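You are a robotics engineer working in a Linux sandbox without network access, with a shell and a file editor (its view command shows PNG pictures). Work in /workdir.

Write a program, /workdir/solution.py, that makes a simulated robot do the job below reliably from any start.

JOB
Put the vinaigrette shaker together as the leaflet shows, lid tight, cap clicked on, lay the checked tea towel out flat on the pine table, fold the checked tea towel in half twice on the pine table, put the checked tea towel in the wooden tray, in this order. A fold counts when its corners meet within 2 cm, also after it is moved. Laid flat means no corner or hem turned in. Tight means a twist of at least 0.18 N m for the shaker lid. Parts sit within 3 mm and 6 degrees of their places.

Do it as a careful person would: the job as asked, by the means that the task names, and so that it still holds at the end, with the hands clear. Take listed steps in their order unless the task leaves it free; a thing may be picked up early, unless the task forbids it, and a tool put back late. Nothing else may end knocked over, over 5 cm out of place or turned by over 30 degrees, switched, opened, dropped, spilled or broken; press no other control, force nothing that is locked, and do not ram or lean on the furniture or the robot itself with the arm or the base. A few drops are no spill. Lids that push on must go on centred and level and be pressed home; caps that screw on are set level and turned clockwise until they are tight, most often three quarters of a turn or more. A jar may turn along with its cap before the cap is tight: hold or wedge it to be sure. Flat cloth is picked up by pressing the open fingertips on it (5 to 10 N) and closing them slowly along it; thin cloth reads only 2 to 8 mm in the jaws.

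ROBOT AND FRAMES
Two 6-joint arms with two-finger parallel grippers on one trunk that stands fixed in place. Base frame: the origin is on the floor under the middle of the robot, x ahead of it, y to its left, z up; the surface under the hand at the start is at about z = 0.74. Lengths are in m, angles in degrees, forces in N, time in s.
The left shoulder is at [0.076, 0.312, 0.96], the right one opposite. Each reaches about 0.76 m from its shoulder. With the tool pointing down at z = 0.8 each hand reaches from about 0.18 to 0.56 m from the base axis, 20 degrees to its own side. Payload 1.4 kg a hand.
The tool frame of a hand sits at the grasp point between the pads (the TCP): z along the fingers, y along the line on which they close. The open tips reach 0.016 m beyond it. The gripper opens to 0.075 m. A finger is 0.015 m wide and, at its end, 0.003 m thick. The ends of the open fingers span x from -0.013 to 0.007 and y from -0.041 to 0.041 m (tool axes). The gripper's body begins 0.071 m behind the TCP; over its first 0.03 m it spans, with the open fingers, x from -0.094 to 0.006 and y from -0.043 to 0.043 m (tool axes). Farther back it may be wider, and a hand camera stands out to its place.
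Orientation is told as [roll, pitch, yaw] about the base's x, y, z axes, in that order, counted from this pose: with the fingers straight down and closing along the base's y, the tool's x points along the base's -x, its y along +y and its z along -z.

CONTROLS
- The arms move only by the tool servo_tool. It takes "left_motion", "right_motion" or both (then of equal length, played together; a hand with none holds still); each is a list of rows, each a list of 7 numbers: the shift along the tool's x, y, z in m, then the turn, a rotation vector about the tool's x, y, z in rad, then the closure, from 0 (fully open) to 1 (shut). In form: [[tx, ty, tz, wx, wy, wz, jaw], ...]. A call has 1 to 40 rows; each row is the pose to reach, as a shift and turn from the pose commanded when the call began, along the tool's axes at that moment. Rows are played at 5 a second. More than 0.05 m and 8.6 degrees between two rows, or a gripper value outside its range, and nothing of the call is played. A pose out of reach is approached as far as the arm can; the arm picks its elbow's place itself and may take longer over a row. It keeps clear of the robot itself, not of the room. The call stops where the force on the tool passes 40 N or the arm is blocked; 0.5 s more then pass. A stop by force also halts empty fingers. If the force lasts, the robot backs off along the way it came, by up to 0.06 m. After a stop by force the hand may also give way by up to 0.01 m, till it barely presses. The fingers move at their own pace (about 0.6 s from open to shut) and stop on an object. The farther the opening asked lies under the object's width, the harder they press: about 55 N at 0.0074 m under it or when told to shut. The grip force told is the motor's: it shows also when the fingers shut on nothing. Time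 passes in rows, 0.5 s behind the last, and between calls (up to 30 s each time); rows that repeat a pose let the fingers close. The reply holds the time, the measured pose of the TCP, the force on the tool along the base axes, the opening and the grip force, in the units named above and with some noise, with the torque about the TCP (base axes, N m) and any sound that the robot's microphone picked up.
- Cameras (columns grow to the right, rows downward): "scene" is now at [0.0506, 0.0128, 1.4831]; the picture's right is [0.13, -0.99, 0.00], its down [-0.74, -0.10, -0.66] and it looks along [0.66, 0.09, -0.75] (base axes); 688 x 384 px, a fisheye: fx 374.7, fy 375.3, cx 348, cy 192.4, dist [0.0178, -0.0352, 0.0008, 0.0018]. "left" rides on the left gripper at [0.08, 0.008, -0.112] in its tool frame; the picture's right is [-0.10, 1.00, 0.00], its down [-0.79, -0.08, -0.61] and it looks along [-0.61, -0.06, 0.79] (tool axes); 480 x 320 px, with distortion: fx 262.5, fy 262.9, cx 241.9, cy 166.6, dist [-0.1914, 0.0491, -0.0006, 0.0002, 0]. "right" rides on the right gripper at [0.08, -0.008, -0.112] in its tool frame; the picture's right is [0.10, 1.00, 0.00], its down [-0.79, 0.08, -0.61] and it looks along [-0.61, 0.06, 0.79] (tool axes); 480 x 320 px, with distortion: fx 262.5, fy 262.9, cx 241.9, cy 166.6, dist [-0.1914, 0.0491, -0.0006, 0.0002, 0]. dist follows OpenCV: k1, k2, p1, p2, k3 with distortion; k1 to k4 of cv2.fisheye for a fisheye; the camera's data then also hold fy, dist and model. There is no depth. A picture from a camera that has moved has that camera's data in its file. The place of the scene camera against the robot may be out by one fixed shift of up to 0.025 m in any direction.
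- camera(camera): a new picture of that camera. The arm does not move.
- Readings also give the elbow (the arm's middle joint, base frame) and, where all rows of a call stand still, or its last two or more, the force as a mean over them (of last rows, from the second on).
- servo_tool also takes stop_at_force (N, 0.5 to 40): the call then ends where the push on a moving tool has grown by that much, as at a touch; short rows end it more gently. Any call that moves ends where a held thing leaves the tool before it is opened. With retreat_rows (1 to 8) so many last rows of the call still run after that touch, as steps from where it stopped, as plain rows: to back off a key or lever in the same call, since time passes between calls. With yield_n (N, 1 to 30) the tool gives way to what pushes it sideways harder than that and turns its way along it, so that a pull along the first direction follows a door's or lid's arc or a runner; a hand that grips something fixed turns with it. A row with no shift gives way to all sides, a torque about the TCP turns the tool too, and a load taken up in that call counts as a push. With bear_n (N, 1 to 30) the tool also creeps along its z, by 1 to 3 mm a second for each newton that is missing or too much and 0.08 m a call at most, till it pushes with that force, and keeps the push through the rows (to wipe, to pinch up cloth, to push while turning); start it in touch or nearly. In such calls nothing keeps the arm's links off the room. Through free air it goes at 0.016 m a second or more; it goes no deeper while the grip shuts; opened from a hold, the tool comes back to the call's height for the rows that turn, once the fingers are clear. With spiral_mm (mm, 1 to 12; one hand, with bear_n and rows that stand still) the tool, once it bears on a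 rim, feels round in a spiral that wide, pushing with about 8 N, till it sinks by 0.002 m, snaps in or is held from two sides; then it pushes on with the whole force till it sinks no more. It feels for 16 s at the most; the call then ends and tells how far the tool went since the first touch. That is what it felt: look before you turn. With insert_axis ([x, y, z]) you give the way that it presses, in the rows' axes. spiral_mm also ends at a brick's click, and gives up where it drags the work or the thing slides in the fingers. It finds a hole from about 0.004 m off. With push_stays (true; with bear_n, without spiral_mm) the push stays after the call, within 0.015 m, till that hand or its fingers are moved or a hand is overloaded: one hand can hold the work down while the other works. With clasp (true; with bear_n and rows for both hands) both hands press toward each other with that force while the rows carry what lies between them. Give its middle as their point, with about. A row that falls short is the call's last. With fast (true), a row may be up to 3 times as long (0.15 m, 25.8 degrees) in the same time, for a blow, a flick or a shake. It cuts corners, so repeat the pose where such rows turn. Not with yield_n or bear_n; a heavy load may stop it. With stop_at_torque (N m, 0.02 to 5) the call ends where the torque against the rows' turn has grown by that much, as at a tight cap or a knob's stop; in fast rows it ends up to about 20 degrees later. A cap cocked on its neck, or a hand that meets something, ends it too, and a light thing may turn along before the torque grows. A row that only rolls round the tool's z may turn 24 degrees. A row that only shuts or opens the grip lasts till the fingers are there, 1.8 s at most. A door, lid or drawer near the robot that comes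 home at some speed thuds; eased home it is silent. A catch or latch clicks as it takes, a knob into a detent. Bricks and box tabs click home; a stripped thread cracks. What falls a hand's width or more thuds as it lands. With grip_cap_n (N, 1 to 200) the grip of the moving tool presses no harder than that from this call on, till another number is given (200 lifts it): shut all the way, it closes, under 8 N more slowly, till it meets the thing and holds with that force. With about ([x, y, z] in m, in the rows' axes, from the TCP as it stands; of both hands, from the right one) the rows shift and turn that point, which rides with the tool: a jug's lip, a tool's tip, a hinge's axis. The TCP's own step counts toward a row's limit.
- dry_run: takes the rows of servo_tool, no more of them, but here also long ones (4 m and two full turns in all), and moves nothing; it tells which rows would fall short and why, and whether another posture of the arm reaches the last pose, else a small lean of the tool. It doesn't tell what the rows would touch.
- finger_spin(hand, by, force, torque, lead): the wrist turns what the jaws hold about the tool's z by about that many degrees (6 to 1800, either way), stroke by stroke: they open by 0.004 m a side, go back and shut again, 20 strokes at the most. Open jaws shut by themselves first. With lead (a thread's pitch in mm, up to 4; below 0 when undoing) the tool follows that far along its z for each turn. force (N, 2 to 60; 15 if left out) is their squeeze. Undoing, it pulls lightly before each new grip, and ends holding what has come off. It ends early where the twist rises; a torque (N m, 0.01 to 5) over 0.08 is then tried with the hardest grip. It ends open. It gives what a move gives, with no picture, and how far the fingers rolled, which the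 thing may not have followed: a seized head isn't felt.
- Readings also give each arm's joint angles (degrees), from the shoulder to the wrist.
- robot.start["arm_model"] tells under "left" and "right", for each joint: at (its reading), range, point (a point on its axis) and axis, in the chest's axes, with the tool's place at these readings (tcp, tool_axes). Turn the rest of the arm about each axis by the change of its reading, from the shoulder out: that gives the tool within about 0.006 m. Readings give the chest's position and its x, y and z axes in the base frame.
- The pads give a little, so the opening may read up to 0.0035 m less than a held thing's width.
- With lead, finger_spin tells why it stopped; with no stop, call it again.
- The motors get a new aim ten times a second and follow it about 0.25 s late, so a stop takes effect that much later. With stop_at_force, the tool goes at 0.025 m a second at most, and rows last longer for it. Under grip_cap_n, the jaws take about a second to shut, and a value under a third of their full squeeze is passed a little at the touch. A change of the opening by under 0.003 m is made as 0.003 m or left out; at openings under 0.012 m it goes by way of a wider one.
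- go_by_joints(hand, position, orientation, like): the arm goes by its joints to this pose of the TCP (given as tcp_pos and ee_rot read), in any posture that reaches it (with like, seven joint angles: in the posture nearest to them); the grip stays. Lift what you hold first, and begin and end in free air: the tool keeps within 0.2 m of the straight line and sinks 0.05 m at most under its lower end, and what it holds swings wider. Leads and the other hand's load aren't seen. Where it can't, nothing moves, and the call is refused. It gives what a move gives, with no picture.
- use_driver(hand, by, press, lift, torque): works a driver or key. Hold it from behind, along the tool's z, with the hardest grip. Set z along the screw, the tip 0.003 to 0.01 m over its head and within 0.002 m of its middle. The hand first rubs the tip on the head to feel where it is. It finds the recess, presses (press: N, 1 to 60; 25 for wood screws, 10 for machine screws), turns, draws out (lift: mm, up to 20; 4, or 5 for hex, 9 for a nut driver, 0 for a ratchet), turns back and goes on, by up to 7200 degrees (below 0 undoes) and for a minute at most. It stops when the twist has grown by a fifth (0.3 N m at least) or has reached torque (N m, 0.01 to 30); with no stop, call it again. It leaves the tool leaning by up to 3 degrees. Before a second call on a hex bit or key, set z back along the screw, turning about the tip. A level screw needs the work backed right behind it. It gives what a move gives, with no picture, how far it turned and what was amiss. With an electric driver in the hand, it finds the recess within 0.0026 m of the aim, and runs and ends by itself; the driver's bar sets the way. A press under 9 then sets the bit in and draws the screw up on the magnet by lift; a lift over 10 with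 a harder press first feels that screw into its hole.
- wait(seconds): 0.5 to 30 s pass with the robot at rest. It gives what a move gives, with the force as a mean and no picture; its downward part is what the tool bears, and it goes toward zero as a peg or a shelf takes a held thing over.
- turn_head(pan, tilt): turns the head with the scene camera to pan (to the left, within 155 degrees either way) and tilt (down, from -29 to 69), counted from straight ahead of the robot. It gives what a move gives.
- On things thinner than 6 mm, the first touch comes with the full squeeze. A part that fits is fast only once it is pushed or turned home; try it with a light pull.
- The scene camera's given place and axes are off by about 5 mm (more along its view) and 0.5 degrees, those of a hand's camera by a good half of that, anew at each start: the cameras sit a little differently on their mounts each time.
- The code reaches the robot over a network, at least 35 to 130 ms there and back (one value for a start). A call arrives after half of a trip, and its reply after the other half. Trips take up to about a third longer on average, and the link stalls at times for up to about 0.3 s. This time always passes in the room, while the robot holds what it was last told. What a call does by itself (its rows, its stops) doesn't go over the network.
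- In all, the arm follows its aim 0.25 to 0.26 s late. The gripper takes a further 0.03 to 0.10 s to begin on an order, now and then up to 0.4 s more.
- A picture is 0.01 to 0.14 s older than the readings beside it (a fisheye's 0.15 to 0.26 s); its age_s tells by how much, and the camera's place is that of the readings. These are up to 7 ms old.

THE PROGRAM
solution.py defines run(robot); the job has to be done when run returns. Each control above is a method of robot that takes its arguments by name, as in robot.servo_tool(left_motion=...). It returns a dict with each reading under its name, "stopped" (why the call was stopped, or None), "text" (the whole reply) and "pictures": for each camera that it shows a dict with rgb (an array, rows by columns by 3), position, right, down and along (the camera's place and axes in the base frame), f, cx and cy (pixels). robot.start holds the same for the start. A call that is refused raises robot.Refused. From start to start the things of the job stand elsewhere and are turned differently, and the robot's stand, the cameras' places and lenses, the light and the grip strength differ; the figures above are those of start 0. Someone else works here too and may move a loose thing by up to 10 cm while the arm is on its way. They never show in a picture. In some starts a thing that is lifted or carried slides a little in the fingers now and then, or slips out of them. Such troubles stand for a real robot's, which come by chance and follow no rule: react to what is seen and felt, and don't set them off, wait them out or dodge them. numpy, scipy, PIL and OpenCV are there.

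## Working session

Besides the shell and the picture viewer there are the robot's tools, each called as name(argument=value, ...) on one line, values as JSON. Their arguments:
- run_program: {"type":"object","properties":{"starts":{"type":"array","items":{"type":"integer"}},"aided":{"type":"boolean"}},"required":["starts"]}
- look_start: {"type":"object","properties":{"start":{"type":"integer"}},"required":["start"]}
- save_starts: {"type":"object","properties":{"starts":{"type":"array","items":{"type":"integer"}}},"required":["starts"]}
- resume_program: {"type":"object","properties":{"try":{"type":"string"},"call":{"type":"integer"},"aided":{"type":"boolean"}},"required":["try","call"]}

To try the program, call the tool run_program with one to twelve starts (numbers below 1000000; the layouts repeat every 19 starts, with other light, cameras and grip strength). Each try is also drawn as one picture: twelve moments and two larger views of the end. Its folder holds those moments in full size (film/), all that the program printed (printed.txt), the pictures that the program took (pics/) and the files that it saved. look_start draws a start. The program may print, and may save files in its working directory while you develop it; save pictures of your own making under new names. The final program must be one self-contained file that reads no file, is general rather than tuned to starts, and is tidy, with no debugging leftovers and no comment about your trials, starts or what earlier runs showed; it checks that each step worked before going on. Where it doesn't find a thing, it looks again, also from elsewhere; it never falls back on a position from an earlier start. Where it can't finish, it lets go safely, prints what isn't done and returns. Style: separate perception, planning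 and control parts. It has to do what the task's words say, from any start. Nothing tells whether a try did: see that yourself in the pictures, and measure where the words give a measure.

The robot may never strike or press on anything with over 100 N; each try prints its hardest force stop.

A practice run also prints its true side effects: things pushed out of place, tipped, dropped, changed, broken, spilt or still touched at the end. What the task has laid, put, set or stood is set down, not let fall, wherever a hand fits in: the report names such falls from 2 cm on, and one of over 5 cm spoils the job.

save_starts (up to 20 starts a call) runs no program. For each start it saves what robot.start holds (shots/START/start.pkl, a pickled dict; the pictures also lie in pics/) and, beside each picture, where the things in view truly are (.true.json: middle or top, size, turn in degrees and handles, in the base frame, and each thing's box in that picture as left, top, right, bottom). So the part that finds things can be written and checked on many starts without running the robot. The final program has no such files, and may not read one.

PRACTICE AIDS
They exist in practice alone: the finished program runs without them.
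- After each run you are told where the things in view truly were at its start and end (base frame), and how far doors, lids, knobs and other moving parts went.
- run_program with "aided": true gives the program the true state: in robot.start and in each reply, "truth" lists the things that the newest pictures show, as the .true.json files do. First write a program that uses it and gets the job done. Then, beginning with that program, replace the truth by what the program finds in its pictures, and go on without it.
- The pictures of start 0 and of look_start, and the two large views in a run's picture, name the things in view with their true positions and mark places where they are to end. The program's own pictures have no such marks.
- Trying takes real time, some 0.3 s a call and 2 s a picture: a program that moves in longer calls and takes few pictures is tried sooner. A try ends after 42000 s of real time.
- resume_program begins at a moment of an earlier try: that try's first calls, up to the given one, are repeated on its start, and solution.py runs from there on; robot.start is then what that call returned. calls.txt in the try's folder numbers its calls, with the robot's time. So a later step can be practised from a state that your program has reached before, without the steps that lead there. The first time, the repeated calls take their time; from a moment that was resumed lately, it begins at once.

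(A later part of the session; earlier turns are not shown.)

```bash
cd /workdir/dev && python3 - <<'EOF'
from ed import *
sub('32_cloth_planning.py','''    return [corner for corner in corners if corner.sound] + tips[:np.ptp(cloth.contour[:, 0]) > np.ptp(cloth.contour[:, 1])] + corners + tips''',
'''    lies_ahead = np.ptp(cloth.contour[:, 0]) > np.ptp(cloth.contour[:, 1])
    return [corner for corner in corners if corner.sound] + tips[:int(lies_ahead)] + corners + tips''')
cut('24_parts.py','@dataclass(frozen=True)','    @property\n    def radius','''@dataclass(frozen=True)
class Kind:
    """A round part. Rings are (radius, height over its foot). A contour is a cue and the solids,
    each spanned by rings, inside whose joint outline that cue is high. Other contours may hold when
    it is `aloft` or has `fallen`, and then the `hollow` of this radius in its foot may show.
    `doubt` is the share of the contours that a picture has to bear out."""
    name: str
    rings: tuple
    contours: tuple
    doubt: float = 0.6
    holes: bool = False
    aloft: tuple = ()
    fallen: tuple = ()
    hollow: float = 0.0

    @property
    def tall(self):
        return self.height > 0.1

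''')
sub('24_parts.py','''    return Kind(name, BOTTLE.rings[:2] + raised(kind.rings), contours, 0.5, kind.holes)''','''    return Kind(name, BOTTLE.rings[:2] + raised(kind.rings), contours, 0.5, kind.holes, fallen=(BOTTLE.contours[0], contours[0]))''')
cut('24_parts.py','LID = Kind(','STRAINER_SEAT,','''LID_OUTLINE = ("teal", ((0.0277, 0.001), (0.0285, 0.0235), (0.009, 0.038)))
LID = Kind("lid", ((0.0295, 0.0), (0.0295, 0.023), (0.0095, 0.029), (0.0095, 0.038)),
           (LID_OUTLINE, ("hole", ((0.0053, 0.0365),))), fallen=(LID_OUTLINE,), hollow=0.0255)
STRAINER = Kind("strainer", ((0.019, 0.0), (0.0245, 0.008), (0.0245, 0.014)), (("light", ((0.0243, 0.014),)),), holes=True,
                fallen=(("pale", ((0.019, 0.0), (0.0243, 0.011), (0.0243, 0.014))),), hollow=0.0165)
CAP_RINGS = (0.0135, 0.0), (0.0135, 0.017)
CAP = Kind("cap", CAP_RINGS, (("light", ((0.013, 0.017),)),), aloft=(("plain", CAP_RINGS),), fallen=(("pale", CAP_RINGS),), hollow=0.0105)
''')
sub('24_parts.py','''    @property
    def middle(self):''','''    @property
    def fallen(self):
        return self.tilt > 45

    @property
    def middle(self):''')
sub('24_parts.py','''        self.blind = dict.fromkeys(self.images, robot)''','''        self.images.update(dark=self.images["hole"], pale=self.white + light)
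        self.blind = dict.fromkeys(self.images, robot)''')
cut('24_parts.py','def contours_in(','def fit_part(','''def shows_hollow(shot, part):
    return part.kind.hollow > 0 and part.axis @ unit(part.middle - shot.view.pose.p) > 0.3


def contours_in(shot, part):
    """A part's contours. The strainer's include its holes, turned as the picture shows them."""
    kind = part.kind
    contours = part.fallen and kind.fallen or part.pose.p[2] > TABLE + 0.03 and kind.aloft or kind.contours
    contours += (("dark", ((kind.hollow, 0.0),)),) * bool(shows_hollow(shot, part))
    if not kind.holes or 45 < part.tilt < 135:
        return contours
    plate = kind.height - 0.003 * part.fallen
    circle = ring_points([(HOLE_CIRCLE, plate)], 72)
    darkness = sample(shot.images["hole"], shot.view.project(part.pose.to_base(circle)))
    phase = np.angle(darkness @ np.exp(6j * np.arctan2(circle[:, 1], circle[:, 0])), deg=True) / 6
    middles = [np.zeros(2)] + [HOLE_CIRCLE * heading(phase + angle)[:2] for angle in range(0, 360, 60)]
    return contours + tuple(("hole", ((HOLE_RADIUS, plate, *middle),)) for middle in middles)


''')
sub('24_parts.py','contours_in(shot, kind, posed(x))]','contours_in(shot, Part(kind, posed(x)))]')
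cut('24_parts.py','def support_under(','def centred(','''def support_under(part, board):
    """The height of what the part's lowest point rests on."""
    if part.fallen:
        on_board = max(board.distance(part.at(share * part.kind.height)) for share in (0.17, 0.67)) < 0
    else:
        on_board = part.tilt < 7 and board.distance(part.middle) < 0.6 * part.kind.rings[0][0]
    return TABLE + BOARD_HEIGHT * on_board


def resting(part, place):
    """The part, shifted so that it rests on a place."""
    return Part(part.kind, part.pose.shifted(place - at_height(part.middle, part.surface()[:, 2].min())))


def fit_resting(part, shots, board, reaches=(9, 6, 4, 3)):
    """Fits a part that stands, leans or lies on the table or the board."""
    free = 25.0 if abs(board.distance(part.middle)) < part.kind.radius + 0.01 or part.tilt > 7 else 3.0
    part, _ = fit_part(part, shots, vec(15, 15, 15 if 60 < part.tilt < 120 else 4, free, free), reaches)
    if part.tilt < 7:
        part, free = part_at(part.kind, part.middle), 0.01
    return fit_part(part, shots, vec(5, 5, 5, free, free), (3, 2), support_under(part, board))


ATTITUDES = {STRAINER: (0, 180), CAP: (0, 90, 180), LID: (0, 90, 150)}


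def fit_any_way(part, shots, board):
    """Like fit_resting, but tries the other ways in which the part can lie where the pictures leave a doubt."""
    def merit(fit):
        return fit[1] + 0.1 * any(shows_hollow(shot, fit[0]) for shot in shots)

    kind, first = part.kind, fit_resting(part, shots, board)
    guesses = [part_at(kind, part.middle, -part.axis)] * (kind.tall and part.fallen)
    if kind is STRAINER or part.fallen or first[1] < 0.75:
        for tilt, way in itertools.product(ATTITUDES.get(kind, ()), range(0, 360, 45)):
            if tilt % 180 or not way:
                guess = part_at(kind, first[0].middle, rotation(heading(way) * tilt) @ UP)
                guesses.append(resting(guess, at_height(guess.middle, support_under(guess, board))))
    return max([first] + [fit_resting(guess, shots, board) for guess in guesses], key=merit)


''')
sub('24_parts.py','fit_either_way(part_at','fit_any_way(part_at')
sub('30_planning.py','''        pose = spun(goal.pose, spin).then(grip.inverse())''','''        pose = goal.pose.turned(rotation(UP * spin), goal.middle).then(grip.inverse())''')
sub('30_planning.py','''def plan_placing(arm, grip, goal, room, roll=None):''','''def plan_placing(arm, grip, goal, room, roll=None, step=5):''')
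sub('30_planning.py','''    for spin in range(0, 360, 5):''','''    for spin in range(0, 360, step):''')
sub('30_planning.py','''may be anywhere about its axis''','''may be anywhere about it''')
sub('30_planning.py','''GRASPS = {BOTTLE: Grasp(0.105, 35), STRAINER: Grasp(0.0245, 20), LID: Grasp(0.02, 45), CAP: Grasp(0.02, 40),
          SHAKER: Grasp(LID_SEAT + 0.02, 45)}''','''GRASPS = {BOTTLE: Grasp(0.105, 35), STRAINER: Grasp(0.0245, 20), LID: Grasp(0.02, 45), CAP: Grasp(0.02, 40),
          OPEN_SHAKER: Grasp(0.105, 35), SHAKER: Grasp(LID_SEAT + 0.02, 45)}''')
cut('30_planning.py','def lying_grasps(','STROKE, THREAD_PITCH','''@dataclass
class Move:
    """How a part is taken, how it is to lie afterward, and the tool's pose that sets it down so."""
    grasp: Pose
    goal: Part
    placing: Pose


def fallen_grasps(arm, part, room, pitches, wanted):
    """The usable (cost, grasp) choices across a fallen part, cheapest first.

    At a positive pitch the fingers point toward its foot.
    """
    kind, options = part.kind, []
    height = 0.07 if kind.tall else 0.013 if part.tilt < 120 else min(0.013, kind.height - 0.013)
    ways = [bearing(-part.axis)] if part.tilt < 170 else range(0, 360, 30)
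    for pitch, way, side in itertools.product(pitches, ways, (0, 180)):
        pose = Pose(part.at(height), tool_axes(way + side, pitch, way)).backed(0 if kind.tall else 0.009)
        options.append((awkwardness(arm, pose, room, gap_for(kind)) + abs(pitch - wanted) / 20, pose))
    return sorted((option for option in options if option[0] < math.inf), key=lambda option: option[0])


def turned_in_hand(part, grasp, turn, place):
    """The part, taken with a grasp, turned by a rotation vector and set down on a place."""
    pose = grasp.then(centred(grasp.inverse().then(part.pose), part.kind))
    return resting(Part(part.kind, pose.turned(rotation(turn), pose.p)), place)


def raisings(arm, part, site, room):
    """The (cost, Move) choices that stand a fallen part on the site, or turn it at least a quarter toward that."""
    for cost, grasp in fallen_grasps(arm, part, room, range(30, 61, 5), 45)[:10]:
        for most in (105,) if part.kind.tall else (105, 90, 78):
            goal = turned_in_hand(part, grasp, unit(np.cross(UP, grasp.R[:, 2])) * min(part.tilt, most), site)
            if placing := plan_placing(arm, grasp.inverse().then(part.pose.turned(np.eye(3), part.pose.p)), goal, room, step=20):
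                yield cost + awkwardness(arm, placing, room, gap_for(part.kind)) + (105 - most) / 10, Move(grasp, goal, placing)
                break


def relayings(arm, part, site, room):
    """The (cost, Move) choices that lay a lying part where, and turn it so that, it is easily raised."""
    kind, (points, costs) = part.kind, free_places(arm, room, 0.045, 0.1)
    for (cost, grasp), point in itertools.product(fallen_grasps(arm, part, room, range(-40, 41, 10), 0)[:3], points[np.argsort(costs)][:60:6]):
        for turn in (90, -90, 135, -135, 180):
            goal = turned_in_hand(part, grasp, UP * (arm.outward(point) + turn - bearing(part.axis)), point)
            placing = goal.pose.then(centred(grasp.inverse().then(part.pose), kind).inverse())
            level = len({room.layout.board.distance(goal.at(share * kind.height)) < 0.005 for share in (0, 0.5, 1)}) == 1
            if level and room.distance(goal.surface()) > 0.015 and awkwardness(arm, placing, room, gap_for(kind)) < 4:
                yield cost + min((later for later, _ in raisings(arm, goal, site, room)), default=math.inf), Move(grasp, goal, placing)


def plan_raising(arm, part, room):
    """The next Move toward standing a fallen part up, or None."""
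    site = plan_site(arm, room, part)
    options = list(raisings(arm, part, site, room))
    if part.tilt < 120 and not any(cost < (5 if part.kind.tall else 12) for cost, _ in options):
        options += [(cost + 1, move) for cost, move in itertools.islice(relayings(arm, part, site, room), 8)]
    return best(options)


''')
sub('30_planning.py','''plan_placing(arm, grasp.inverse().then(part.pose.turned(np.eye(3), part.pose.p)), goal, room, step=20)''','''plan_placing(arm, grip_on(part, grasp), goal, room, step=20)''')
sub('30_planning.py','''    pose = grasp.then(centred(grasp.inverse().then(part.pose), part.kind))''','''    pose = grasp.then(grip_on(part, grasp))''')
sub('30_planning.py','''goal.pose.then(centred(grasp.inverse().then(part.pose), kind).inverse())''','''goal.pose.then(grip_on(part, grasp).inverse())''')
cut('24_parts.py','def centred(','def fit_held(','''def grip_on(part, hand):
    """A part's pose in the frame of a hand, once the flat pads have closed on it."""
    axis, middle, across = unit(hand.R.T @ part.axis * (1, 0, 1)), hand.to_local(part.middle) * (1, 0, 1), vec(0, 1, 0)
    return Pose(middle - axis * part.kind.height / 2, np.c_[np.cross(across, axis), across, axis])


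''')
sub('52_shaker.py','fit_either_way','fit_any_way')
sub('52_shaker.py','''        grip = arm.pose.inverse().then(part.pose.shifted(shift))
''','''        grip = grip_on(part, arm.pose.shifted(-shift))
''')
sub('52_shaker.py','Part(kind, centred(grip, kind)), pose','Part(kind, grip), pose')
sub('52_shaker.py','''4 if part.tilt > 60 else''','''4 if 60 < part.tilt < 120 else''')
cut('52_shaker.py','    def put(self, goal):','    def put_back','''    def put(self, goal, roll=None):
        """Sets the held part down on the table or the board."""
        self.lower(self.carry(goal, roll=roll), 4)
        part = self.in_hand()
        self.let_go(goal.kind)
        self.parts[goal.kind] = resting(part if goal.fallen else part_at(goal.kind, part.middle), at_height(part.middle, goal.surface()[:, 2].min()))

    def upright(self, kind):
        """Measures a loose part, and first stands it up if it has fallen."""
        for _ in range(5):
            part = self.locate(kind)
            if not part.fallen:
                return part
            move = plan_raising(self.arm, part, self.room(kind))
            self.pick(kind, move and move.grasp)
            self.put(move.goal, self.arm.joints_for(move.placing)[5])
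        raise Trouble(f"the {kind.name} does not stay upright")

''')
cut('52_shaker.py','    def stand_bottle(self):','    def join(','''    def base(self, kind, leeway=1.0):
        """The bottle with what is on it so far, standing level within `leeway` of a good site, and freshly measured."""
        for _ in range(2):
            base = self.upright(kind)
            site = plan_site(self.arm, self.room(kind), base)
            if base.tilt < 5 and norm(base.pose.p - site) < leeway:
                return base
            self.pick(kind, plan_grasp(self.arm, base, self.room(kind)))
            self.put(standing(kind, site))
            leeway = 1.0
        raise Trouble(f"the {kind.name} does not stand")

''')
sub('52_shaker.py','''[("stand the bottle up", self.stand_bottle), ("put the strainer in", self.insert_strainer),
                ("put the lid on", self.start_lid), ("tighten the lid", self.tighten_lid),
                ("click the cap on", self.fit_cap)]''','''[("put the strainer in", self.insert_strainer), ("put the lid on", self.start_lid),
                ("tighten the lid", self.tighten_lid), ("click the cap on", self.fit_cap)]''')
sub('52_shaker.py','''        bottle = self.base(BOTTLE)
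''','''        bottle = self.base(BOTTLE, 0.02)
''')
sub('52_shaker.py','''        part = self.locate(seat.kind)
        self.pick''','''        part = self.upright(seat.kind)
        self.pick''')
EOF
python3 build.py y1.py; cat env.py; cat > f1.py <<'EOF'
"""fits of fallen parts in logged shots"""
from fake import *
import time
for run,name,kind,groups in (('104_start98','strainer insert',STRAINER,[(64,66),(92,94)]),('104_start103','spout cap',CAP,[(302,304),(317,319)]),('104_start106','spout cap',CAP,[(288,290),(318,320)]),('103_start90','spout cap',CAP,[(208,210),(228,230)]),('027_start43','shaker lid',LID,[(176,178)])):
    L=load_log(run); layout=unplain(pickle.loads(L['states']['cal'][1]))[2][0]
    for g in groups:
        vs=[v for v in L['views'] if v.call in g]; shots=[Cues(v,layout) for v in vs]; t=vs[-1].truth[name]; c=np.array(t['centre'])
        t0=time.time(); p,s=fit_any_way(part_at(kind,vec(c[0]+0.003,c[1]-0.003,TABLE+0.003+kind.height/2)),shots,layout.board)
        print(run,g,'truth',t['tilt'],t['yaw'],'fit',round(p.tilt),round(bearing(p.axis)),mm(p.middle-c),round(s,2),round(time.time()-t0,1),'up',round(fit_resting(part_at(kind,c),shots,layout.board)[1],2),'inv',round(fit_resting(part_at(kind,c,vec(1e-4,0,-1)),shots,layout.board)[1],2))
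EOF
python3 f1.py
```

```text
import sys; sys.path.insert(0,'/workdir/dev')
import build, mont, glob, json
open('/tmp/sol_dev.py','w').write(build.source(True)); sys.path.insert(0,'/tmp')
from sol_dev import *
import sol_dev
def show(ims,cols=2,scale=1.0,out='/workdir/view/a.png'): mont.mont([np.ascontiguousarray(i) for i in ims],out,cols,scale)
104_start98 (64, 66) truth 0 -95.0 fit 0 -13 [-1, 1, 0] 0.86 0.2 up 0.86 inv 0.6
104_start98 (92, 94) truth 180 162.0 fit 0 -49 [-2, 1, -1] 0.8 0.2 up 0.8 inv 0.85
104_start103 (302, 304) truth 89 180.0 fit 87 -91 [-1, 0, 1] 0.96 0.2 up 0.42 inv 0.33
104_start103 (317, 319) truth 89 180.0 fit 93 89 [-2, 0, 1] 0.96 0.2 up 0.46 inv 0.29
104_start106 (288, 290) truth 0 169.0 fit 0 -36 [-4, 1, 0] 0.97 0.0 up 0.97 inv 0.39
104_start106 (318, 320) truth 89 -167.0 fit 86 -78 [-2, 1, 1] 0.95 0.2 up 0.52 inv 0.33
103_start90 (208, 210) truth 0 -18.0 fit 0 -37 [-2, -3, 1] 0.99 0.0 up 0.99 inv 0.48
103_start90 (228, 230) truth 89 -44.0 fit 90 45 [-2, -3, 1] 0.9 0.2 up 0.47 inv 0.29
027_start43 (176, 178) truth 0 -129.0 fit 0 15 [-1, 0, 0] 0.93 0.0 up 0.93 inv 0.29
```

```bash
cd /workdir/dev && python3 - <<'EOF'
from ed import *
sub('24_parts.py','ATTITUDES = {STRAINER: (0, 180), CAP: (0, 90, 180), LID: (0, 90, 150)}','ATTITUDES = {STRAINER: (0, 179), CAP: (0, 90, 179), LID: (0, 90, 150)}')
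sub('24_parts.py','if tilt % 180 or not way:','if 0 < tilt < 170 or not way:')
sub('24_parts.py','shot.view.pose.p) > 0.3','shot.view.pose.p) > 0.2')
EOF
python3 f1.py; cat > f2.py <<'EOF'
"""can fallen parts be raised, in all sorts of places?"""
from fake import *
import time
rig=FakeRig('104_start106','done'); layout,parts=rig.extra; arm=rig.left; room=Room(layout,[parts[SHAKER]]); rng=np.random.default_rng(0)
for kind,tilt in ((CAP,90),(CAP,179),(STRAINER,179),(LID,90),(LID,150),(BOTTLE,90),(SHAKER,90)):
    out=[]; t0=time.time()
    for k in range(10):
        pl=vec(rng.uniform(0.25,0.53),rng.uniform(0.08,0.36),TABLE); pl[2]+=BOARD_HEIGHT*(layout.board.distance(pl)<0); way=rng.uniform(-180,180)
        part=resting(part_at(kind,pl,rotation(heading(way)*tilt)@UP),pl); m=plan_raising(arm,part,room)
        out.append((round(m.goal.tilt),round(angle_between(m.grasp.R[:,2],-UP)),round(angle_between(m.placing.R[:,2],-UP))) if m else (None,mm(pl[:2]),round(bearing(part.axis))))
    print(kind.name,tilt,round(time.time()-t0),out)
EOF
python3 f2.py
```

```text
104_start98 (64, 66) truth 0 -95.0 fit 0 -13 [-1, 1, 0] 0.86 0.2 up 0.86 inv 0.6
104_start98 (92, 94) truth 180 162.0 fit 177 -16 [-2, 1, 2] 0.85 0.2 up 0.8 inv 0.85
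104_start103 (302, 304) truth 89 180.0 fit 87 -91 [-1, 0, 1] 0.89 0.2 up 0.42 inv 0.33
104_start103 (317, 319) truth 89 180.0 fit 87 -91 [-2, 0, 1] 0.89 0.2 up 0.46 inv 0.29
104_start106 (288, 290) truth 0 169.0 fit 0 -36 [-4, 1, 0] 0.97 0.0 up 0.97 inv 0.39
104_start106 (318, 320) truth 89 -167.0 fit 86 -79 [-2, 0, 1] 0.88 0.2 up 0.52 inv 0.33
103_start90 (208, 210) truth 0 -18.0 fit 0 -37 [-2, -3, 1] 0.99 0.0 up 0.99 inv 0.48
103_start90 (228, 230) truth 89 -44.0 fit 91 -135 [-2, -4, 1] 0.81 0.2 up 0.47 inv 0.29
027_start43 (176, 178) truth 0 -129.0 fit 0 15 [-1, 0, 0] 0.93 0.0 up 0.93 inv 0.29
cap 90 7 [(12, 45, 33), (90, 10, 10), (0, 40, 50), (0, 40, 50), (90, 10, 10), (0, 40, 50), (0, 50, 40), (0, 40, 50), (0, 50, 40), (90, 0, 0)]
cap 179 5 [(101, 45, 33), (101, 45, 33), (102, 45, 33), (102, 45, 33), (102, 45, 33), (103, 45, 33), (101, 35, 43), (103, 35, 43), (103, 45, 33), (101, 45, 33)]
strainer 179 5 [(101, 45, 33), (102, 45, 33), (101, 45, 33), (90, 40, 50), (101, 45, 33), (102, 45, 33), (103, 45, 33), (103, 45, 33), (103, 45, 33), (103, 45, 33)]
lid 90 4 [(0, 45, 45), (12, 30, 48), (90, 0, 0), (0, 50, 40), (0, 50, 40), (0, 45, 45), (0, 45, 45), (12, 40, 38), (0, 45, 45), (12, 40, 38)]
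lid 150 1 [(60, 40, 50), (60, 50, 40), (60, 50, 40), (60, 40, 50), (60, 50, 40), (60, 40, 50), (None, [519, 183], -71), (72, 35, 43), (None, [364, 335], 106), (None, [480, 196], 29)]
bottle 90 5 [(90, 10, 10), (90, 0, 0), (90, 10, 10), (90, 0, 0), (None, [387, 353], 9), (0, 40, 50), (0, 50, 40), (0, 45, 45), (90, 0, 0), (90, 10, 10)]
shaker 90 2 [(0, 45, 45), (0, 45, 45), (0, 40, 50), (0, 30, 60), (0, 45, 45), (90, 0, 0), (0, 45, 45), (90, 0, 0), (0, 35, 55), (0, 40, 50)]
```

```bash
cd /workdir/dev && python3 - <<'EOF'
from ed import *
sub('24_parts.py','shot.view.pose.p) > 0.2','shot.view.pose.p) > 0.33')
sub('30_planning.py','''    """Two poses from which the camera sees a part from close by and from different sides."""''','''    """Two poses from which the camera sees a part from close by and from different sides: end on, if a small one lies."""''')
sub('30_planning.py','''    poses = []
    for turn in (-45, 45):
        choices = [reaching(arm, point + UP * rise, arm.outward(point) + turn) for rise in (0, 0.04, 0.08)]''','''    poses, yaws = [], arm.outward(point) + vec(-45, 45)
    if 45 < part.tilt < 135 and not part.kind.tall:
        yaws = bearing(part.axis) + vec(0, 180)
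    for yaw in yaws:
        choices = [reaching(arm, point + UP * rise, yaw) for rise in (0, 0.04, 0.08)]''')
sub('30_planning.py','''    for cost, grasp in fallen_grasps(arm, part, room, range(30, 61, 5), 45)[:10]:
        for most in (105,) if part.kind.tall else (105, 90, 78):''','''    for cost, grasp in fallen_grasps(arm, part, room, range(30, 61, 5), 50)[:20]:
        for most in (105,) if part.kind.tall else (105, 97, 90) if part.kind is STRAINER else (105, 90, 78):''')
sub('30_planning.py','''(105 - most) / 10, Move''','''(105 - most) / 4, Move''')
sub('30_planning.py','''                yield cost + min((later for later, _ in raisings(arm, goal, site, room)), default=math.inf), Move(grasp, goal, placing)''','''                for later, _ in itertools.islice(raisings(arm, goal, site, room), 1):
                    yield cost + later, Move(grasp, goal, placing)''')
sub('30_planning.py','if part.tilt < 120 and not any(cost','if part.tilt < 170 and not any(cost')
sub('30_planning.py','''else 12) for cost''','''else 16) for cost''')
EOF
python3 f1.py | cut -c1-100; python3 f2.py
```

```text
104_start98 (64, 66) truth 0 -95.0 fit 0 -13 [-1, 1, 0] 0.86 0.2 up 0.86 inv 0.6
104_start98 (92, 94) truth 180 162.0 fit 177 -16 [-2, 1, 2] 0.85 0.2 up 0.8 inv 0.85
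104_start103 (302, 304) truth 89 180.0 fit 87 -91 [-1, 0, 1] 0.96 0.2 up 0.42 inv 0.33
104_start103 (317, 319) truth 89 180.0 fit 93 89 [-2, 0, 1] 0.96 0.2 up 0.46 inv 0.29
104_start106 (288, 290) truth 0 169.0 fit 0 -36 [-4, 1, 0] 0.97 0.0 up 0.97 inv 0.39
104_start106 (318, 320) truth 89 -167.0 fit 86 -78 [-2, 1, 1] 0.95 0.2 up 0.52 inv 0.33
103_start90 (208, 210) truth 0 -18.0 fit 0 -37 [-2, -3, 1] 0.99 0.0 up 0.99 inv 0.48
103_start90 (228, 230) truth 89 -44.0 fit 90 45 [-2, -3, 1] 0.9 0.2 up 0.47 inv 0.29
027_start43 (176, 178) truth 0 -129.0 fit 0 15 [-1, 0, 0] 0.93 0.0 up 0.93 inv 0.29
cap 90 4 [(12, 45, 33), (90, 10, 10), (0, 40, 50), (0, 40, 50), (90, 10, 10), (0, 40, 50), (0, 50, 40), (0, 40, 50), (0, 50, 40), (90, 0, 0)]
cap 179 9 [(90, 50, 40), (90, 50, 40), (90, 50, 40), (90, 50, 40), (89, 50, 40), (103, 45, 33), (89, 40, 50), (89, 50, 40), (103, 45, 33), (91, 50, 40)]
strainer 179 8 [(90, 40, 50), (91, 50, 40), (90, 50, 40), (90, 40, 50), (89, 35, 55), (89, 50, 40), (91, 50, 40), (90, 50, 40), (91, 50, 40), (91, 50, 40)]
lid 90 3 [(0, 45, 45), (12, 30, 48), (90, 0, 0), (0, 50, 40), (0, 50, 40), (0, 45, 45), (0, 45, 45), (12, 40, 38), (0, 45, 45), (0, 50, 40)]
lid 150 3 [(60, 40, 50), (60, 50, 40), (60, 50, 40), (60, 40, 50), (60, 50, 40), (60, 40, 50), (150, 0, 0), (72, 35, 43), (150, 10, 10), (150, 0, 0)]
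bottle 90 2 [(90, 10, 10), (90, 0, 0), (90, 10, 10), (90, 0, 0), (None, [387, 353], 9), (0, 40, 50), (0, 50, 40), (0, 45, 45), (90, 0, 0), (90, 10, 10)]
shaker 90 1 [(0, 45, 45), (0, 45, 45), (0, 40, 50), (0, 30, 60), (0, 45, 45), (90, 0, 0), (0, 45, 45), (90, 0, 0), (0, 35, 55), (0, 40, 50)]
```

```bash
cd /workdir/dev && ./t.sh 103_start78 130 | sed -n '/checkpoint done/,$p' | grep "trailed\|shown\|laid\|flat?\|hem " | head -20; cat > fk2.py <<'EOF'
"""runs the Spreader on logged pictures with a kinematic robot, to catch plain errors"""
from fake import *
run='103_start78'; rig=FakeRig(run,'done'); layout,parts=rig.extra[:2]; job=Spreader(rig,layout,parts.values())
scene=[v for v in rig.L['views'] if v.fisheye and v.call>rig.L['states']['done'][0]-2]
def at(word,k=0):
    c=[int(l[1:l.index(']')]) for l in rig.L['lines'] if l.split(' ')[1].startswith(word)][k]; return [v for v in scene if v.call<=c][-1]
seq={'spread':[scene[0],at('laid',0),at('laid',1),scene[-1]],'trail':[at('trailed')]*9,'show':[at('shown')]*9}
import inspect as I
def look(arm=None):
    names=[f.function for f in I.stack()]
    if 'survey' in names:
        k=names[names.index('survey')+1]; rig.view=seq[k].pop(0)
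    sol_dev.TRUTH.update(rig.view.truth); return rig.view
rig.look=look
servo=rig._servo
def _servo(arms,m,o):
    servo(arms,m,o)
    if len(job.grips)==2 and job.span()>0.45:
        for a,w in job.pull(5).items(): a.force=-w
rig._servo=_servo
try: job.spread(3)
except Trouble as t: print(t)
print('\n'.join(l[:170] for l in sol_dev.LOG['lines'] if not any(w in l for w in('settle','carry','level','pressed'))))
EOF
python3 fk2.py
```

```text
[324] trailed (array([ 0.284, -0.15 ,  0.74 ]), {1: [40, -13, 1]})
[353] shown 29 (131, {0: [-5, -15, 1]}, -38)
[380] hem 1 431 0 -1 [(180, {2: [3, 4, 1]}), (94, {3: [-1, -55, 1]})]
[386] hem 1 485 -1 -1 [(180, {2: [4, 5, 1]}), (95, {3: [4, 0, 1]})]
[414] laid 0 open 0.97 top 0.756 [ 0.225 -0.204  0.748] [0.277 0.28  0.753] [0.615 0.257 0.741] [ 0.579 -0.228  0.741]
[414] flat? 114 114 [366, 504] [352, 488] 25 -5 [244, 44, 740] sides [487, 339, 486, 355] diag [604, 591] open 0.97 top 0.756
[414] hem -1 484 -6 -5 [(97, {1: [-1, -2, 13]}), (93, {0: [-1, -4, 8]})]
[414] hem 1 482 -4 -5 [(180, {2: [5, 5, 1]}), (82, {3: [-2, 1, 1]})]
[436] hem 1 395 -7 -7 [(180, {2: [6, 6, 1]}), (180, {})]
[439] hem 1 369 -9 -10 [(180, {2: [5, 4, 1]}), (180, {})]
[445] hem 1 472 -9 -10 [(104, {2: [2, 9, 2]}), (84, {3: [-3, -2, 2]})]
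[473] laid 1 open 0.97 top 0.754 [ 0.226 -0.215  0.745] [0.268 0.279 0.748] [0.611 0.251 0.749] [ 0.576 -0.233  0.741]
[473] flat? 114 114 [367, 504] [351, 488] 15 -5 [240, 35, 740] sides [496, 344, 485, 350] diag [604, 598] open 0.97 top 0.754
[473] hem -1 492 -5 -5 [(84, {1: [-2, -1, 8]}), (94, {0: [0, -5, 5]})]
[473] hem 1 489 -5 -5 [(82, {2: [-2, 2, 9]}), (83, {3: [6, 5, 1]})]
[494] hem 1 370 -7 -11 [(98, {2: [2, 7, 5]}), (180, {})]
[497] hem 1 454 -20 -12 [(90, {2: [1, 3, 8]}), (180, {3: [33, -38, 1]})]
[503] hem 1 485 -14 -12 [(88, {2: [1, 4, 8]}), (92, {3: [-7, 7, 1]})]
[531] laid 2 open 0.93 top 0.762 [ 0.255 -0.236  0.742] [0.261 0.24  0.75 ] [0.605 0.238 0.754] [ 0.593 -0.234  0.741]
[531] flat? 112 108 [365, 503] [347, 482] 27 0 [247, -4, 740] sides [476, 344, 472, 338] diag [589, 579] open 0.93 top 0.762
[0] flat? 114 [366, 504] 25 [1, 1, 1, 1, 0, 0] -5 244 sides [487, 339, 486, 355] diag [604, 591] open 0.97 top 0.756
[0] flat? 114 [367, 504] 15 [1, 0, 1, 1] -5 240 sides [496, 344, 485, 350] diag [604, 598] open 0.97 top 0.754
[0] corner right 180 False (101, [-1, -2, 0], {3: [-10, 53, 1]})
[0] pinched [('right', 0.002, -26, 40, 'holds c3 at [  8.  45. -13.]')]
[0] trailed (array([ 0.268, -0.157,  0.74 ]), 98, {1: [56, -6, 1]})
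[0] corner left 98 False (86, [-3, 7, 0], {})
[0] pinched [('left', 0.002, -78, 16, 'holds c1 at [ 46.   2. -11.]')]
[0] stretched 0.3824 0.4624 0.4625 5 open 0.25 top 1.03 [ 0.334 -0.31   0.748] [ 0.324 -0.163  0.741] [ 0.498 -0.255  0.745] [ 0.408 -0.433  0.966]
[0] shown 1 [(13, False, 250, {})]
[0] laid 0 open 0.97 top 0.756 [ 0.225 -0.204  0.748] [0.277 0.28  0.753] [0.615 0.257 0.741] [ 0.579 -0.228  0.741]
[0] checkpoint laid0
[0] flat? 114 [366, 504] 25 [1, 1, 1, 1, 0, 0] -5 244 sides [487, 339, 486, 355] diag [604, 591] open 0.97 top 0.756
[0] hem 1 494 482 86 [(106, {2: [3, 6, 1]}), (82, {3: [-2, 1, 1]})]
[0] corner left 106 True (106, [1, 0, 0], {2: [2, 6, 1]})
[0] corner right 82 True (86, [0, 1, 0], {3: [-2, 0, 1]})
[0] pinched [('left', 0.002, 36, 24, 'holds c2 at [ 18.  18. -12.]'), ('right', 0.002, -45, 16, 'holds c3 at [ 13. -14. -11.]')]
[0] stretched 0.4391 0.4591 0.4591 5 open 0.97 top 0.756 [ 0.225 -0.204  0.748] [0.277 0.28  0.753] [0.615 0.257 0.741] [ 0.579 -0.228  0.741]
[0] hang [[225, -204, 8], [277, 280, 13], [615, 257, 1], [579, -228, 1]] []
[0] landed [[225, -204, 8], [277, 280, 13], [615, 257, 1], [579, -228, 1]] [([0, 0, 0], {2: [29, 31, -11]}), ([0, 0, 0], {3: [41, 1, -11]})]
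[0] laid 1 open 0.97 top 0.754 [ 0.226 -0.215  0.745] [0.268 0.279 0.748] [0.611 0.251 0.749] [ 0.576 -0.233  0.741]
[0] checkpoint laid1
[0] flat? 114 [367, 504] 15 [1, 0, 1, 1] -5 240 sides [496, 344, 485, 350] diag [604, 598] open 0.97 top 0.754
```

```bash
cd /workdir/dev && cat > y1.py <<'EOF'
def toss(job,kind,turn):
    arm,rig=job.arm,job.rig; part=job.locate(kind); room=job.room(kind); out=arm.outward(part.middle)
    opts=[(awkwardness(arm,p,room,gap_for(kind)),p,l) for l in (-40,-30,-20) for p in [Pose(part.at(0.013),tool_axes(out,l)).backed(0.009)]]
    c,p,l=next((o for o in opts if o[0]<99),opts[-1]); job.pick(kind,p if c<99 else None)
    site=plan_site(arm,room,part); P=Pose(at_height(site,0.93),tool_axes(arm.outward(site),l+turn))
    while arm.margin(P)<3: P=P.shifted(heading(arm.outward(site))*0.02)
    rig.travel(arm,P); P=P.raised(-0.07)
    if arm.margin(P)>3: rig.straight({arm:P})
    job.held=None
    try: rig.grip([arm],WIDEST)
    except Trouble: pass
    park(rig,arm); rig.look(); trace('tossed',truths(kind.name))
def shaker_first(robot,tossing=False):
    rig=Rig(robot); layout,views=calibrate(rig); job=ShakerJob(rig,layout,views)
    checkpoint('cal',rig,(layout,job.parts))
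    for kind,turn in ((STRAINER,140),(LID,140),(CAP,140))*tossing:
        try: toss(job,kind,turn)
        except Trouble as t: trace('toss failed',t); job.free_hands()
    for k,(name,step) in enumerate(job.steps()):
        for tries in range(4):
            try: step(); break
            except Trouble as t:
                trace('TROUBLE',name,str(t)[:70],level=0); job.free_hands()
            except Exception: trace(traceback.format_exc()[-350:],level=0); job.free_hands()
        else: break
    park(rig); rig.look(); trace(truths()); PARTS[0]=job.parts; checkpoint('done',rig,(layout,job.parts))
    return rig,layout,job.parts
def stow(job,**o):
    S=Sheet(job.survey(),-35); job.turn_to_tray(S); S=Sheet(job.survey(),job.layout.tray.yaw-90); trace('turned',mm(S.size),*uv(S.yaw)); mark('turned',job)
    job.draw_in(S,**o); job.survey(); trace('stowed',*uv(S.yaw),level=0); mark('stowed',job)
def folds(job,S,d1=0.0,d2=0.0):
    job.fold_across(S,d1); S=Sheet(job.survey(),0); trace('fold1',mm(S.size),*uv(S.yaw),level=0); mark('fold1',job)
    job.fold_again(S,d2); S=Sheet(job.survey(),-35); trace('fold2',mm(S.size),*uv(S.yaw),level=0); mark('fold2',job)
def towel(job,rounds=5):
    S=job.spread(rounds); mark('flat',job); folds(other(job,Folder),S); stow(other(job,Stower))
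def body(robot):
    odd=int(robot.start['pictures']['scene']['rgb'][::7,::7].sum())%2
    rig,layout,parts=shaker_first(robot,not odd); towel(Spreader(rig,layout,parts.values()))
EOF
python3 - <<'EOF'
from ed import *
sub('60_towel.py',"*sides(), level=0)","*sides())")
EOF
python3 build.py y1.py; cat > f3.py <<'EOF'
from fake import *
exec(open('y1.py').read())
rig=FakeRig('104_start106','cal'); layout,parts=rig.extra
job=object.__new__(ShakerJob); job.rig,job.arm,job.layout,job.parts,job.held=rig,rig.left,layout,dict(parts),None
rig.view=rig.L['views'][-1]; job.locate=lambda k:job.parts[k]; sol_dev.holds=lambda a,k:True
sol_dev.fit_part=lambda part,*a,**k:(part,0.9); job.shot=lambda:type('S',(),{'view':type('V',(),{'hand':rig.left.pose}),'hide':lambda s,p:0})()
for k in (STRAINER,LID,CAP):
    p=job.parts[k]; toss(job,k,140); print(rig.rows)
    job.parts[k]=resting(part_at(k,p.middle,rotation(heading(30)*(150 if k is LID else 179))@UP),vec(p.middle[:2],TABLE+0.006)); 
    try: print(job.upright(k).tilt, job.parts[k].middle)
    except Trouble as t: print(t,job.parts[k].tilt)
print(job.base(BOTTLE,0.02).middle)
EOF
python3 f3.py
```

```text
Traceback (most recent call last):
  File "/workdir/dev/f3.py", line 8, in <module>
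    p=job.parts[k]; toss(job,k,140); print(rig.rows)
                    ~~~~^^^^^^^^^^^
  File "<string>", line 4, in toss
  File "/tmp/sol_dev.py", line 2218, in pick
    self.grasp(kind, pose)
    ~~~~~~~~~~^^^^^^^^^^^^
  File "/tmp/sol_dev.py", line 2195, in grasp
    raise Trouble(f"there is no way to take the {kind.name}")
sol_dev.Trouble: there is no way to take the strainer
```

```bash
cd /workdir/dev && python3 - <<'EOF'
s=open('y1.py').read()
s=s.replace("for l in (-40,-30,-20) for p in [Pose(part.at(0.013),tool_axes(out,l)).backed(0.009)]]","for l in (-40,-30,-20,-10,0) for p in [Pose(part.at(0.013),tool_axes(out,l)).backed(0.009)]]")
s=s.replace("tool_axes(arm.outward(site),l+turn))","tool_axes(arm.outward(site),min(l+turn,115)))").replace("while arm.margin(P)<3: P=P.shifted(heading(arm.outward(site))*0.02)","for _ in range(12): P=P.shifted(heading(arm.outward(site))*0.02*(arm.margin(P)<3))")
open('y1.py','w').write(s)
EOF
python3 build.py y1.py; sed -i 's/toss(job,k,140); print(rig.rows)/toss(job,k,140); print(rig.rows,rig.L and sol_dev.LOG["lines"][-1][:60]); job.parts[k]=p/' f3.py; sed -i 's/^    rig.travel(arm,P); P=P.raised(-0.07)/    trace(P.p,site); rig.travel(arm,P); P=P.raised(-0.07)/' y1.py; python3 f3.py; python3 - <<'EOF'
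exec(open('/workdir/dev/f3.py').read().replace('print','(lambda *a:0)'))
print([l for l in sol_dev.LOG['lines'] if l.startswith('[0] [')])
EOF
```

```text
Traceback (most recent call last):
  File "/workdir/dev/f3.py", line 8, in <module>
    p=job.parts[k]; toss(job,k,140); print(rig.rows,rig.L and sol_dev.LOG["lines"][-1][:60]); job.parts[k]=p
                    ~~~~^^^^^^^^^^^
  File "<string>", line 4, in toss
  File "/tmp/sol_dev.py", line 2218, in pick
    self.grasp(kind, pose)
    ~~~~~~~~~~^^^^^^^^^^^^
  File "/tmp/sol_dev.py", line 2195, in grasp
    raise Trouble(f"there is no way to take the {kind.name}")
sol_dev.Trouble: there is no way to take the strainer
Traceback (most recent call last):
  File "<stdin>", line 1, in <module>
  File "<string>", line 8, in <module>
  File "<string>", line 4, in toss
  File "/tmp/sol_dev.py", line 2218, in pick
    self.grasp(kind, pose)
    ~~~~~~~~~~^^^^^^^^^^^^
  File "/tmp/sol_dev.py", line 2195, in grasp
    raise Trouble(f"there is no way to take the {kind.name}")
sol_dev.Trouble: there is no way to take the strainer
```

```bash
cd /workdir/dev && sed -i 's/job.pick(kind,p if c<99 else None)/job.pick(kind,p if c<99 else plan_grasp(arm,part,room))/' y1.py; python3 - <<'EOF'
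exec(open('/workdir/dev/f3.py').read())
print([l for l in sol_dev.LOG['lines'] if l.startswith('[0] [')])
EOF
```

```text
Traceback (most recent call last):
  File "<stdin>", line 1, in <module>
  File "<string>", line 8, in <module>
  File "<string>", line 4, in toss
  File "/tmp/sol_dev.py", line 2218, in pick
    self.grasp(kind, pose)
    ~~~~~~~~~~^^^^^^^^^^^^
  File "/tmp/sol_dev.py", line 2195, in grasp
    raise Trouble(f"there is no way to take the {kind.name}")
sol_dev.Trouble: there is no way to take the strainer
```

```bash
cd /workdir/dev && python3 - <<'EOF'
from fake import *
rig=FakeRig('104_start106','cal'); layout,parts=rig.extra; arm=rig.left
for k,p in parts.items(): print(k.name,p.middle,p.tilt, plan_grasp(arm,p,Room(layout,[q for j,q in parts.items() if j is not k])) is not None)
print(k is CAP)
EOF
```

```text
lid [0.32  0.326 0.766] 6.434531229011238e-05 True
strainer [ 0.564 -0.251  0.747] 2.7079568232672354e-05 False
bottle [0.38  0.198 0.807] 0.0006658711977756408 True
cap [0.3   0.16  0.755] 2.1531352099333316e-05 True
True
```

```bash
cd /workdir/dev && sed -i 's/104_start106/104_start95/' f3.py; python3 - <<'EOF'
exec(open('/workdir/dev/f3.py').read())
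print([l for l in sol_dev.LOG['lines'] if l.startswith('[0] [')])
EOF
python3 build.py y1.py; grep -h "find strainer" ../runs/104_start106/trace.txt | head -8
```

```text
[33] find strainer 0.4346 0.4604 [ 0.564 -0.251  0.747] 2.708e-05
[33] find strainer 0.3898 0.2992 [0.449 0.322 0.753] 21.54
[33] find strainer 0.3181 0.3288 [ 0.558 -0.234  0.747] 1.07e-05
[100] find strainer 0.5928 0.9007 [0.454 0.335 0.752] 15.04Traceback (most recent call last):
  File "<stdin>", line 1, in <module>
  File "<string>", line 8, in <module>
  File "<string>", line 7, in toss
  File "/tmp/sol_dev.py", line 2100, in travel
    self.follow({arm: [overhead(arm, pose, height), pose]}, **options)
    ~~~~~~~~~~~^^^^^^^^^^^^^^^^^^^^^^^^^^^^^^^^^^^^^^^^^^^^^^^^^^^^^^^
  File "/tmp/sol_dev.py", line 2020, in follow
    raise Trouble(f"a pose is out of the {arm.name} arm's reach")
sol_dev.Trouble: a pose is out of the left arm's reach
```

```bash
cd /workdir/dev && python3 - <<'EOF'
s=open('y1.py').read()
a=s.index("    site=plan_site(arm,room,part); P="); b=s.index("    job.held=None")
s=s[:a]+'''    site=plan_site(arm,room,part); out=arm.outward(site)
    Ps=[Pose(at_height(site,0.86)+heading(out)*d,tool_axes(out+side,lean,out+turn2)) for lean in (100,90,80,70,60) for d in (0,0.04,0.08) for turn2 in (0,30,-30,60,-60) for side in (turn2,turn2+90,turn2-90)]
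    P=next(P for P in Ps if min(arm.margin(P),arm.margin(P.raised(0.08)))>5 and awkwardness(arm,P,room,WIDEST)<99)
    trace(P.p,site,lean_of(P)); rig.travel(arm,P.raised(0.08)); rig.straight({arm:P})
'''+s[b:]
open('y1.py','w').write(s)
exec(open('/workdir/dev/f3.py').read())
print([l for l in sol_dev.LOG['lines'] if l.startswith('[0] [')])
EOF
python3 build.py y1.py
```

```text
104 [0] tossed 
0.0 [0.37  0.44  0.747]
615 [0] tossed 
0.0 [0.36  0.08  0.759]
  guard 0.249 0 4 -0.0 [array([0.322, 0.058, 0.863])]
1114 [0] tossed 
0.0 [0.27  0.12  0.748]
[0.379 0.21  0.807]
['[0] [0.37 0.44 0.86] [0.37 0.44 0.74] [ 7.939 79.605  0.   ]', '[0] [0.36 0.08 0.86] [0.36 0.08 0.74] [79.524 -8.715  0.   ]', '[0] [0.331 0.068 0.86 ] [0.27 0.12 0.74] [75.458 26.571  0.   ]']
```

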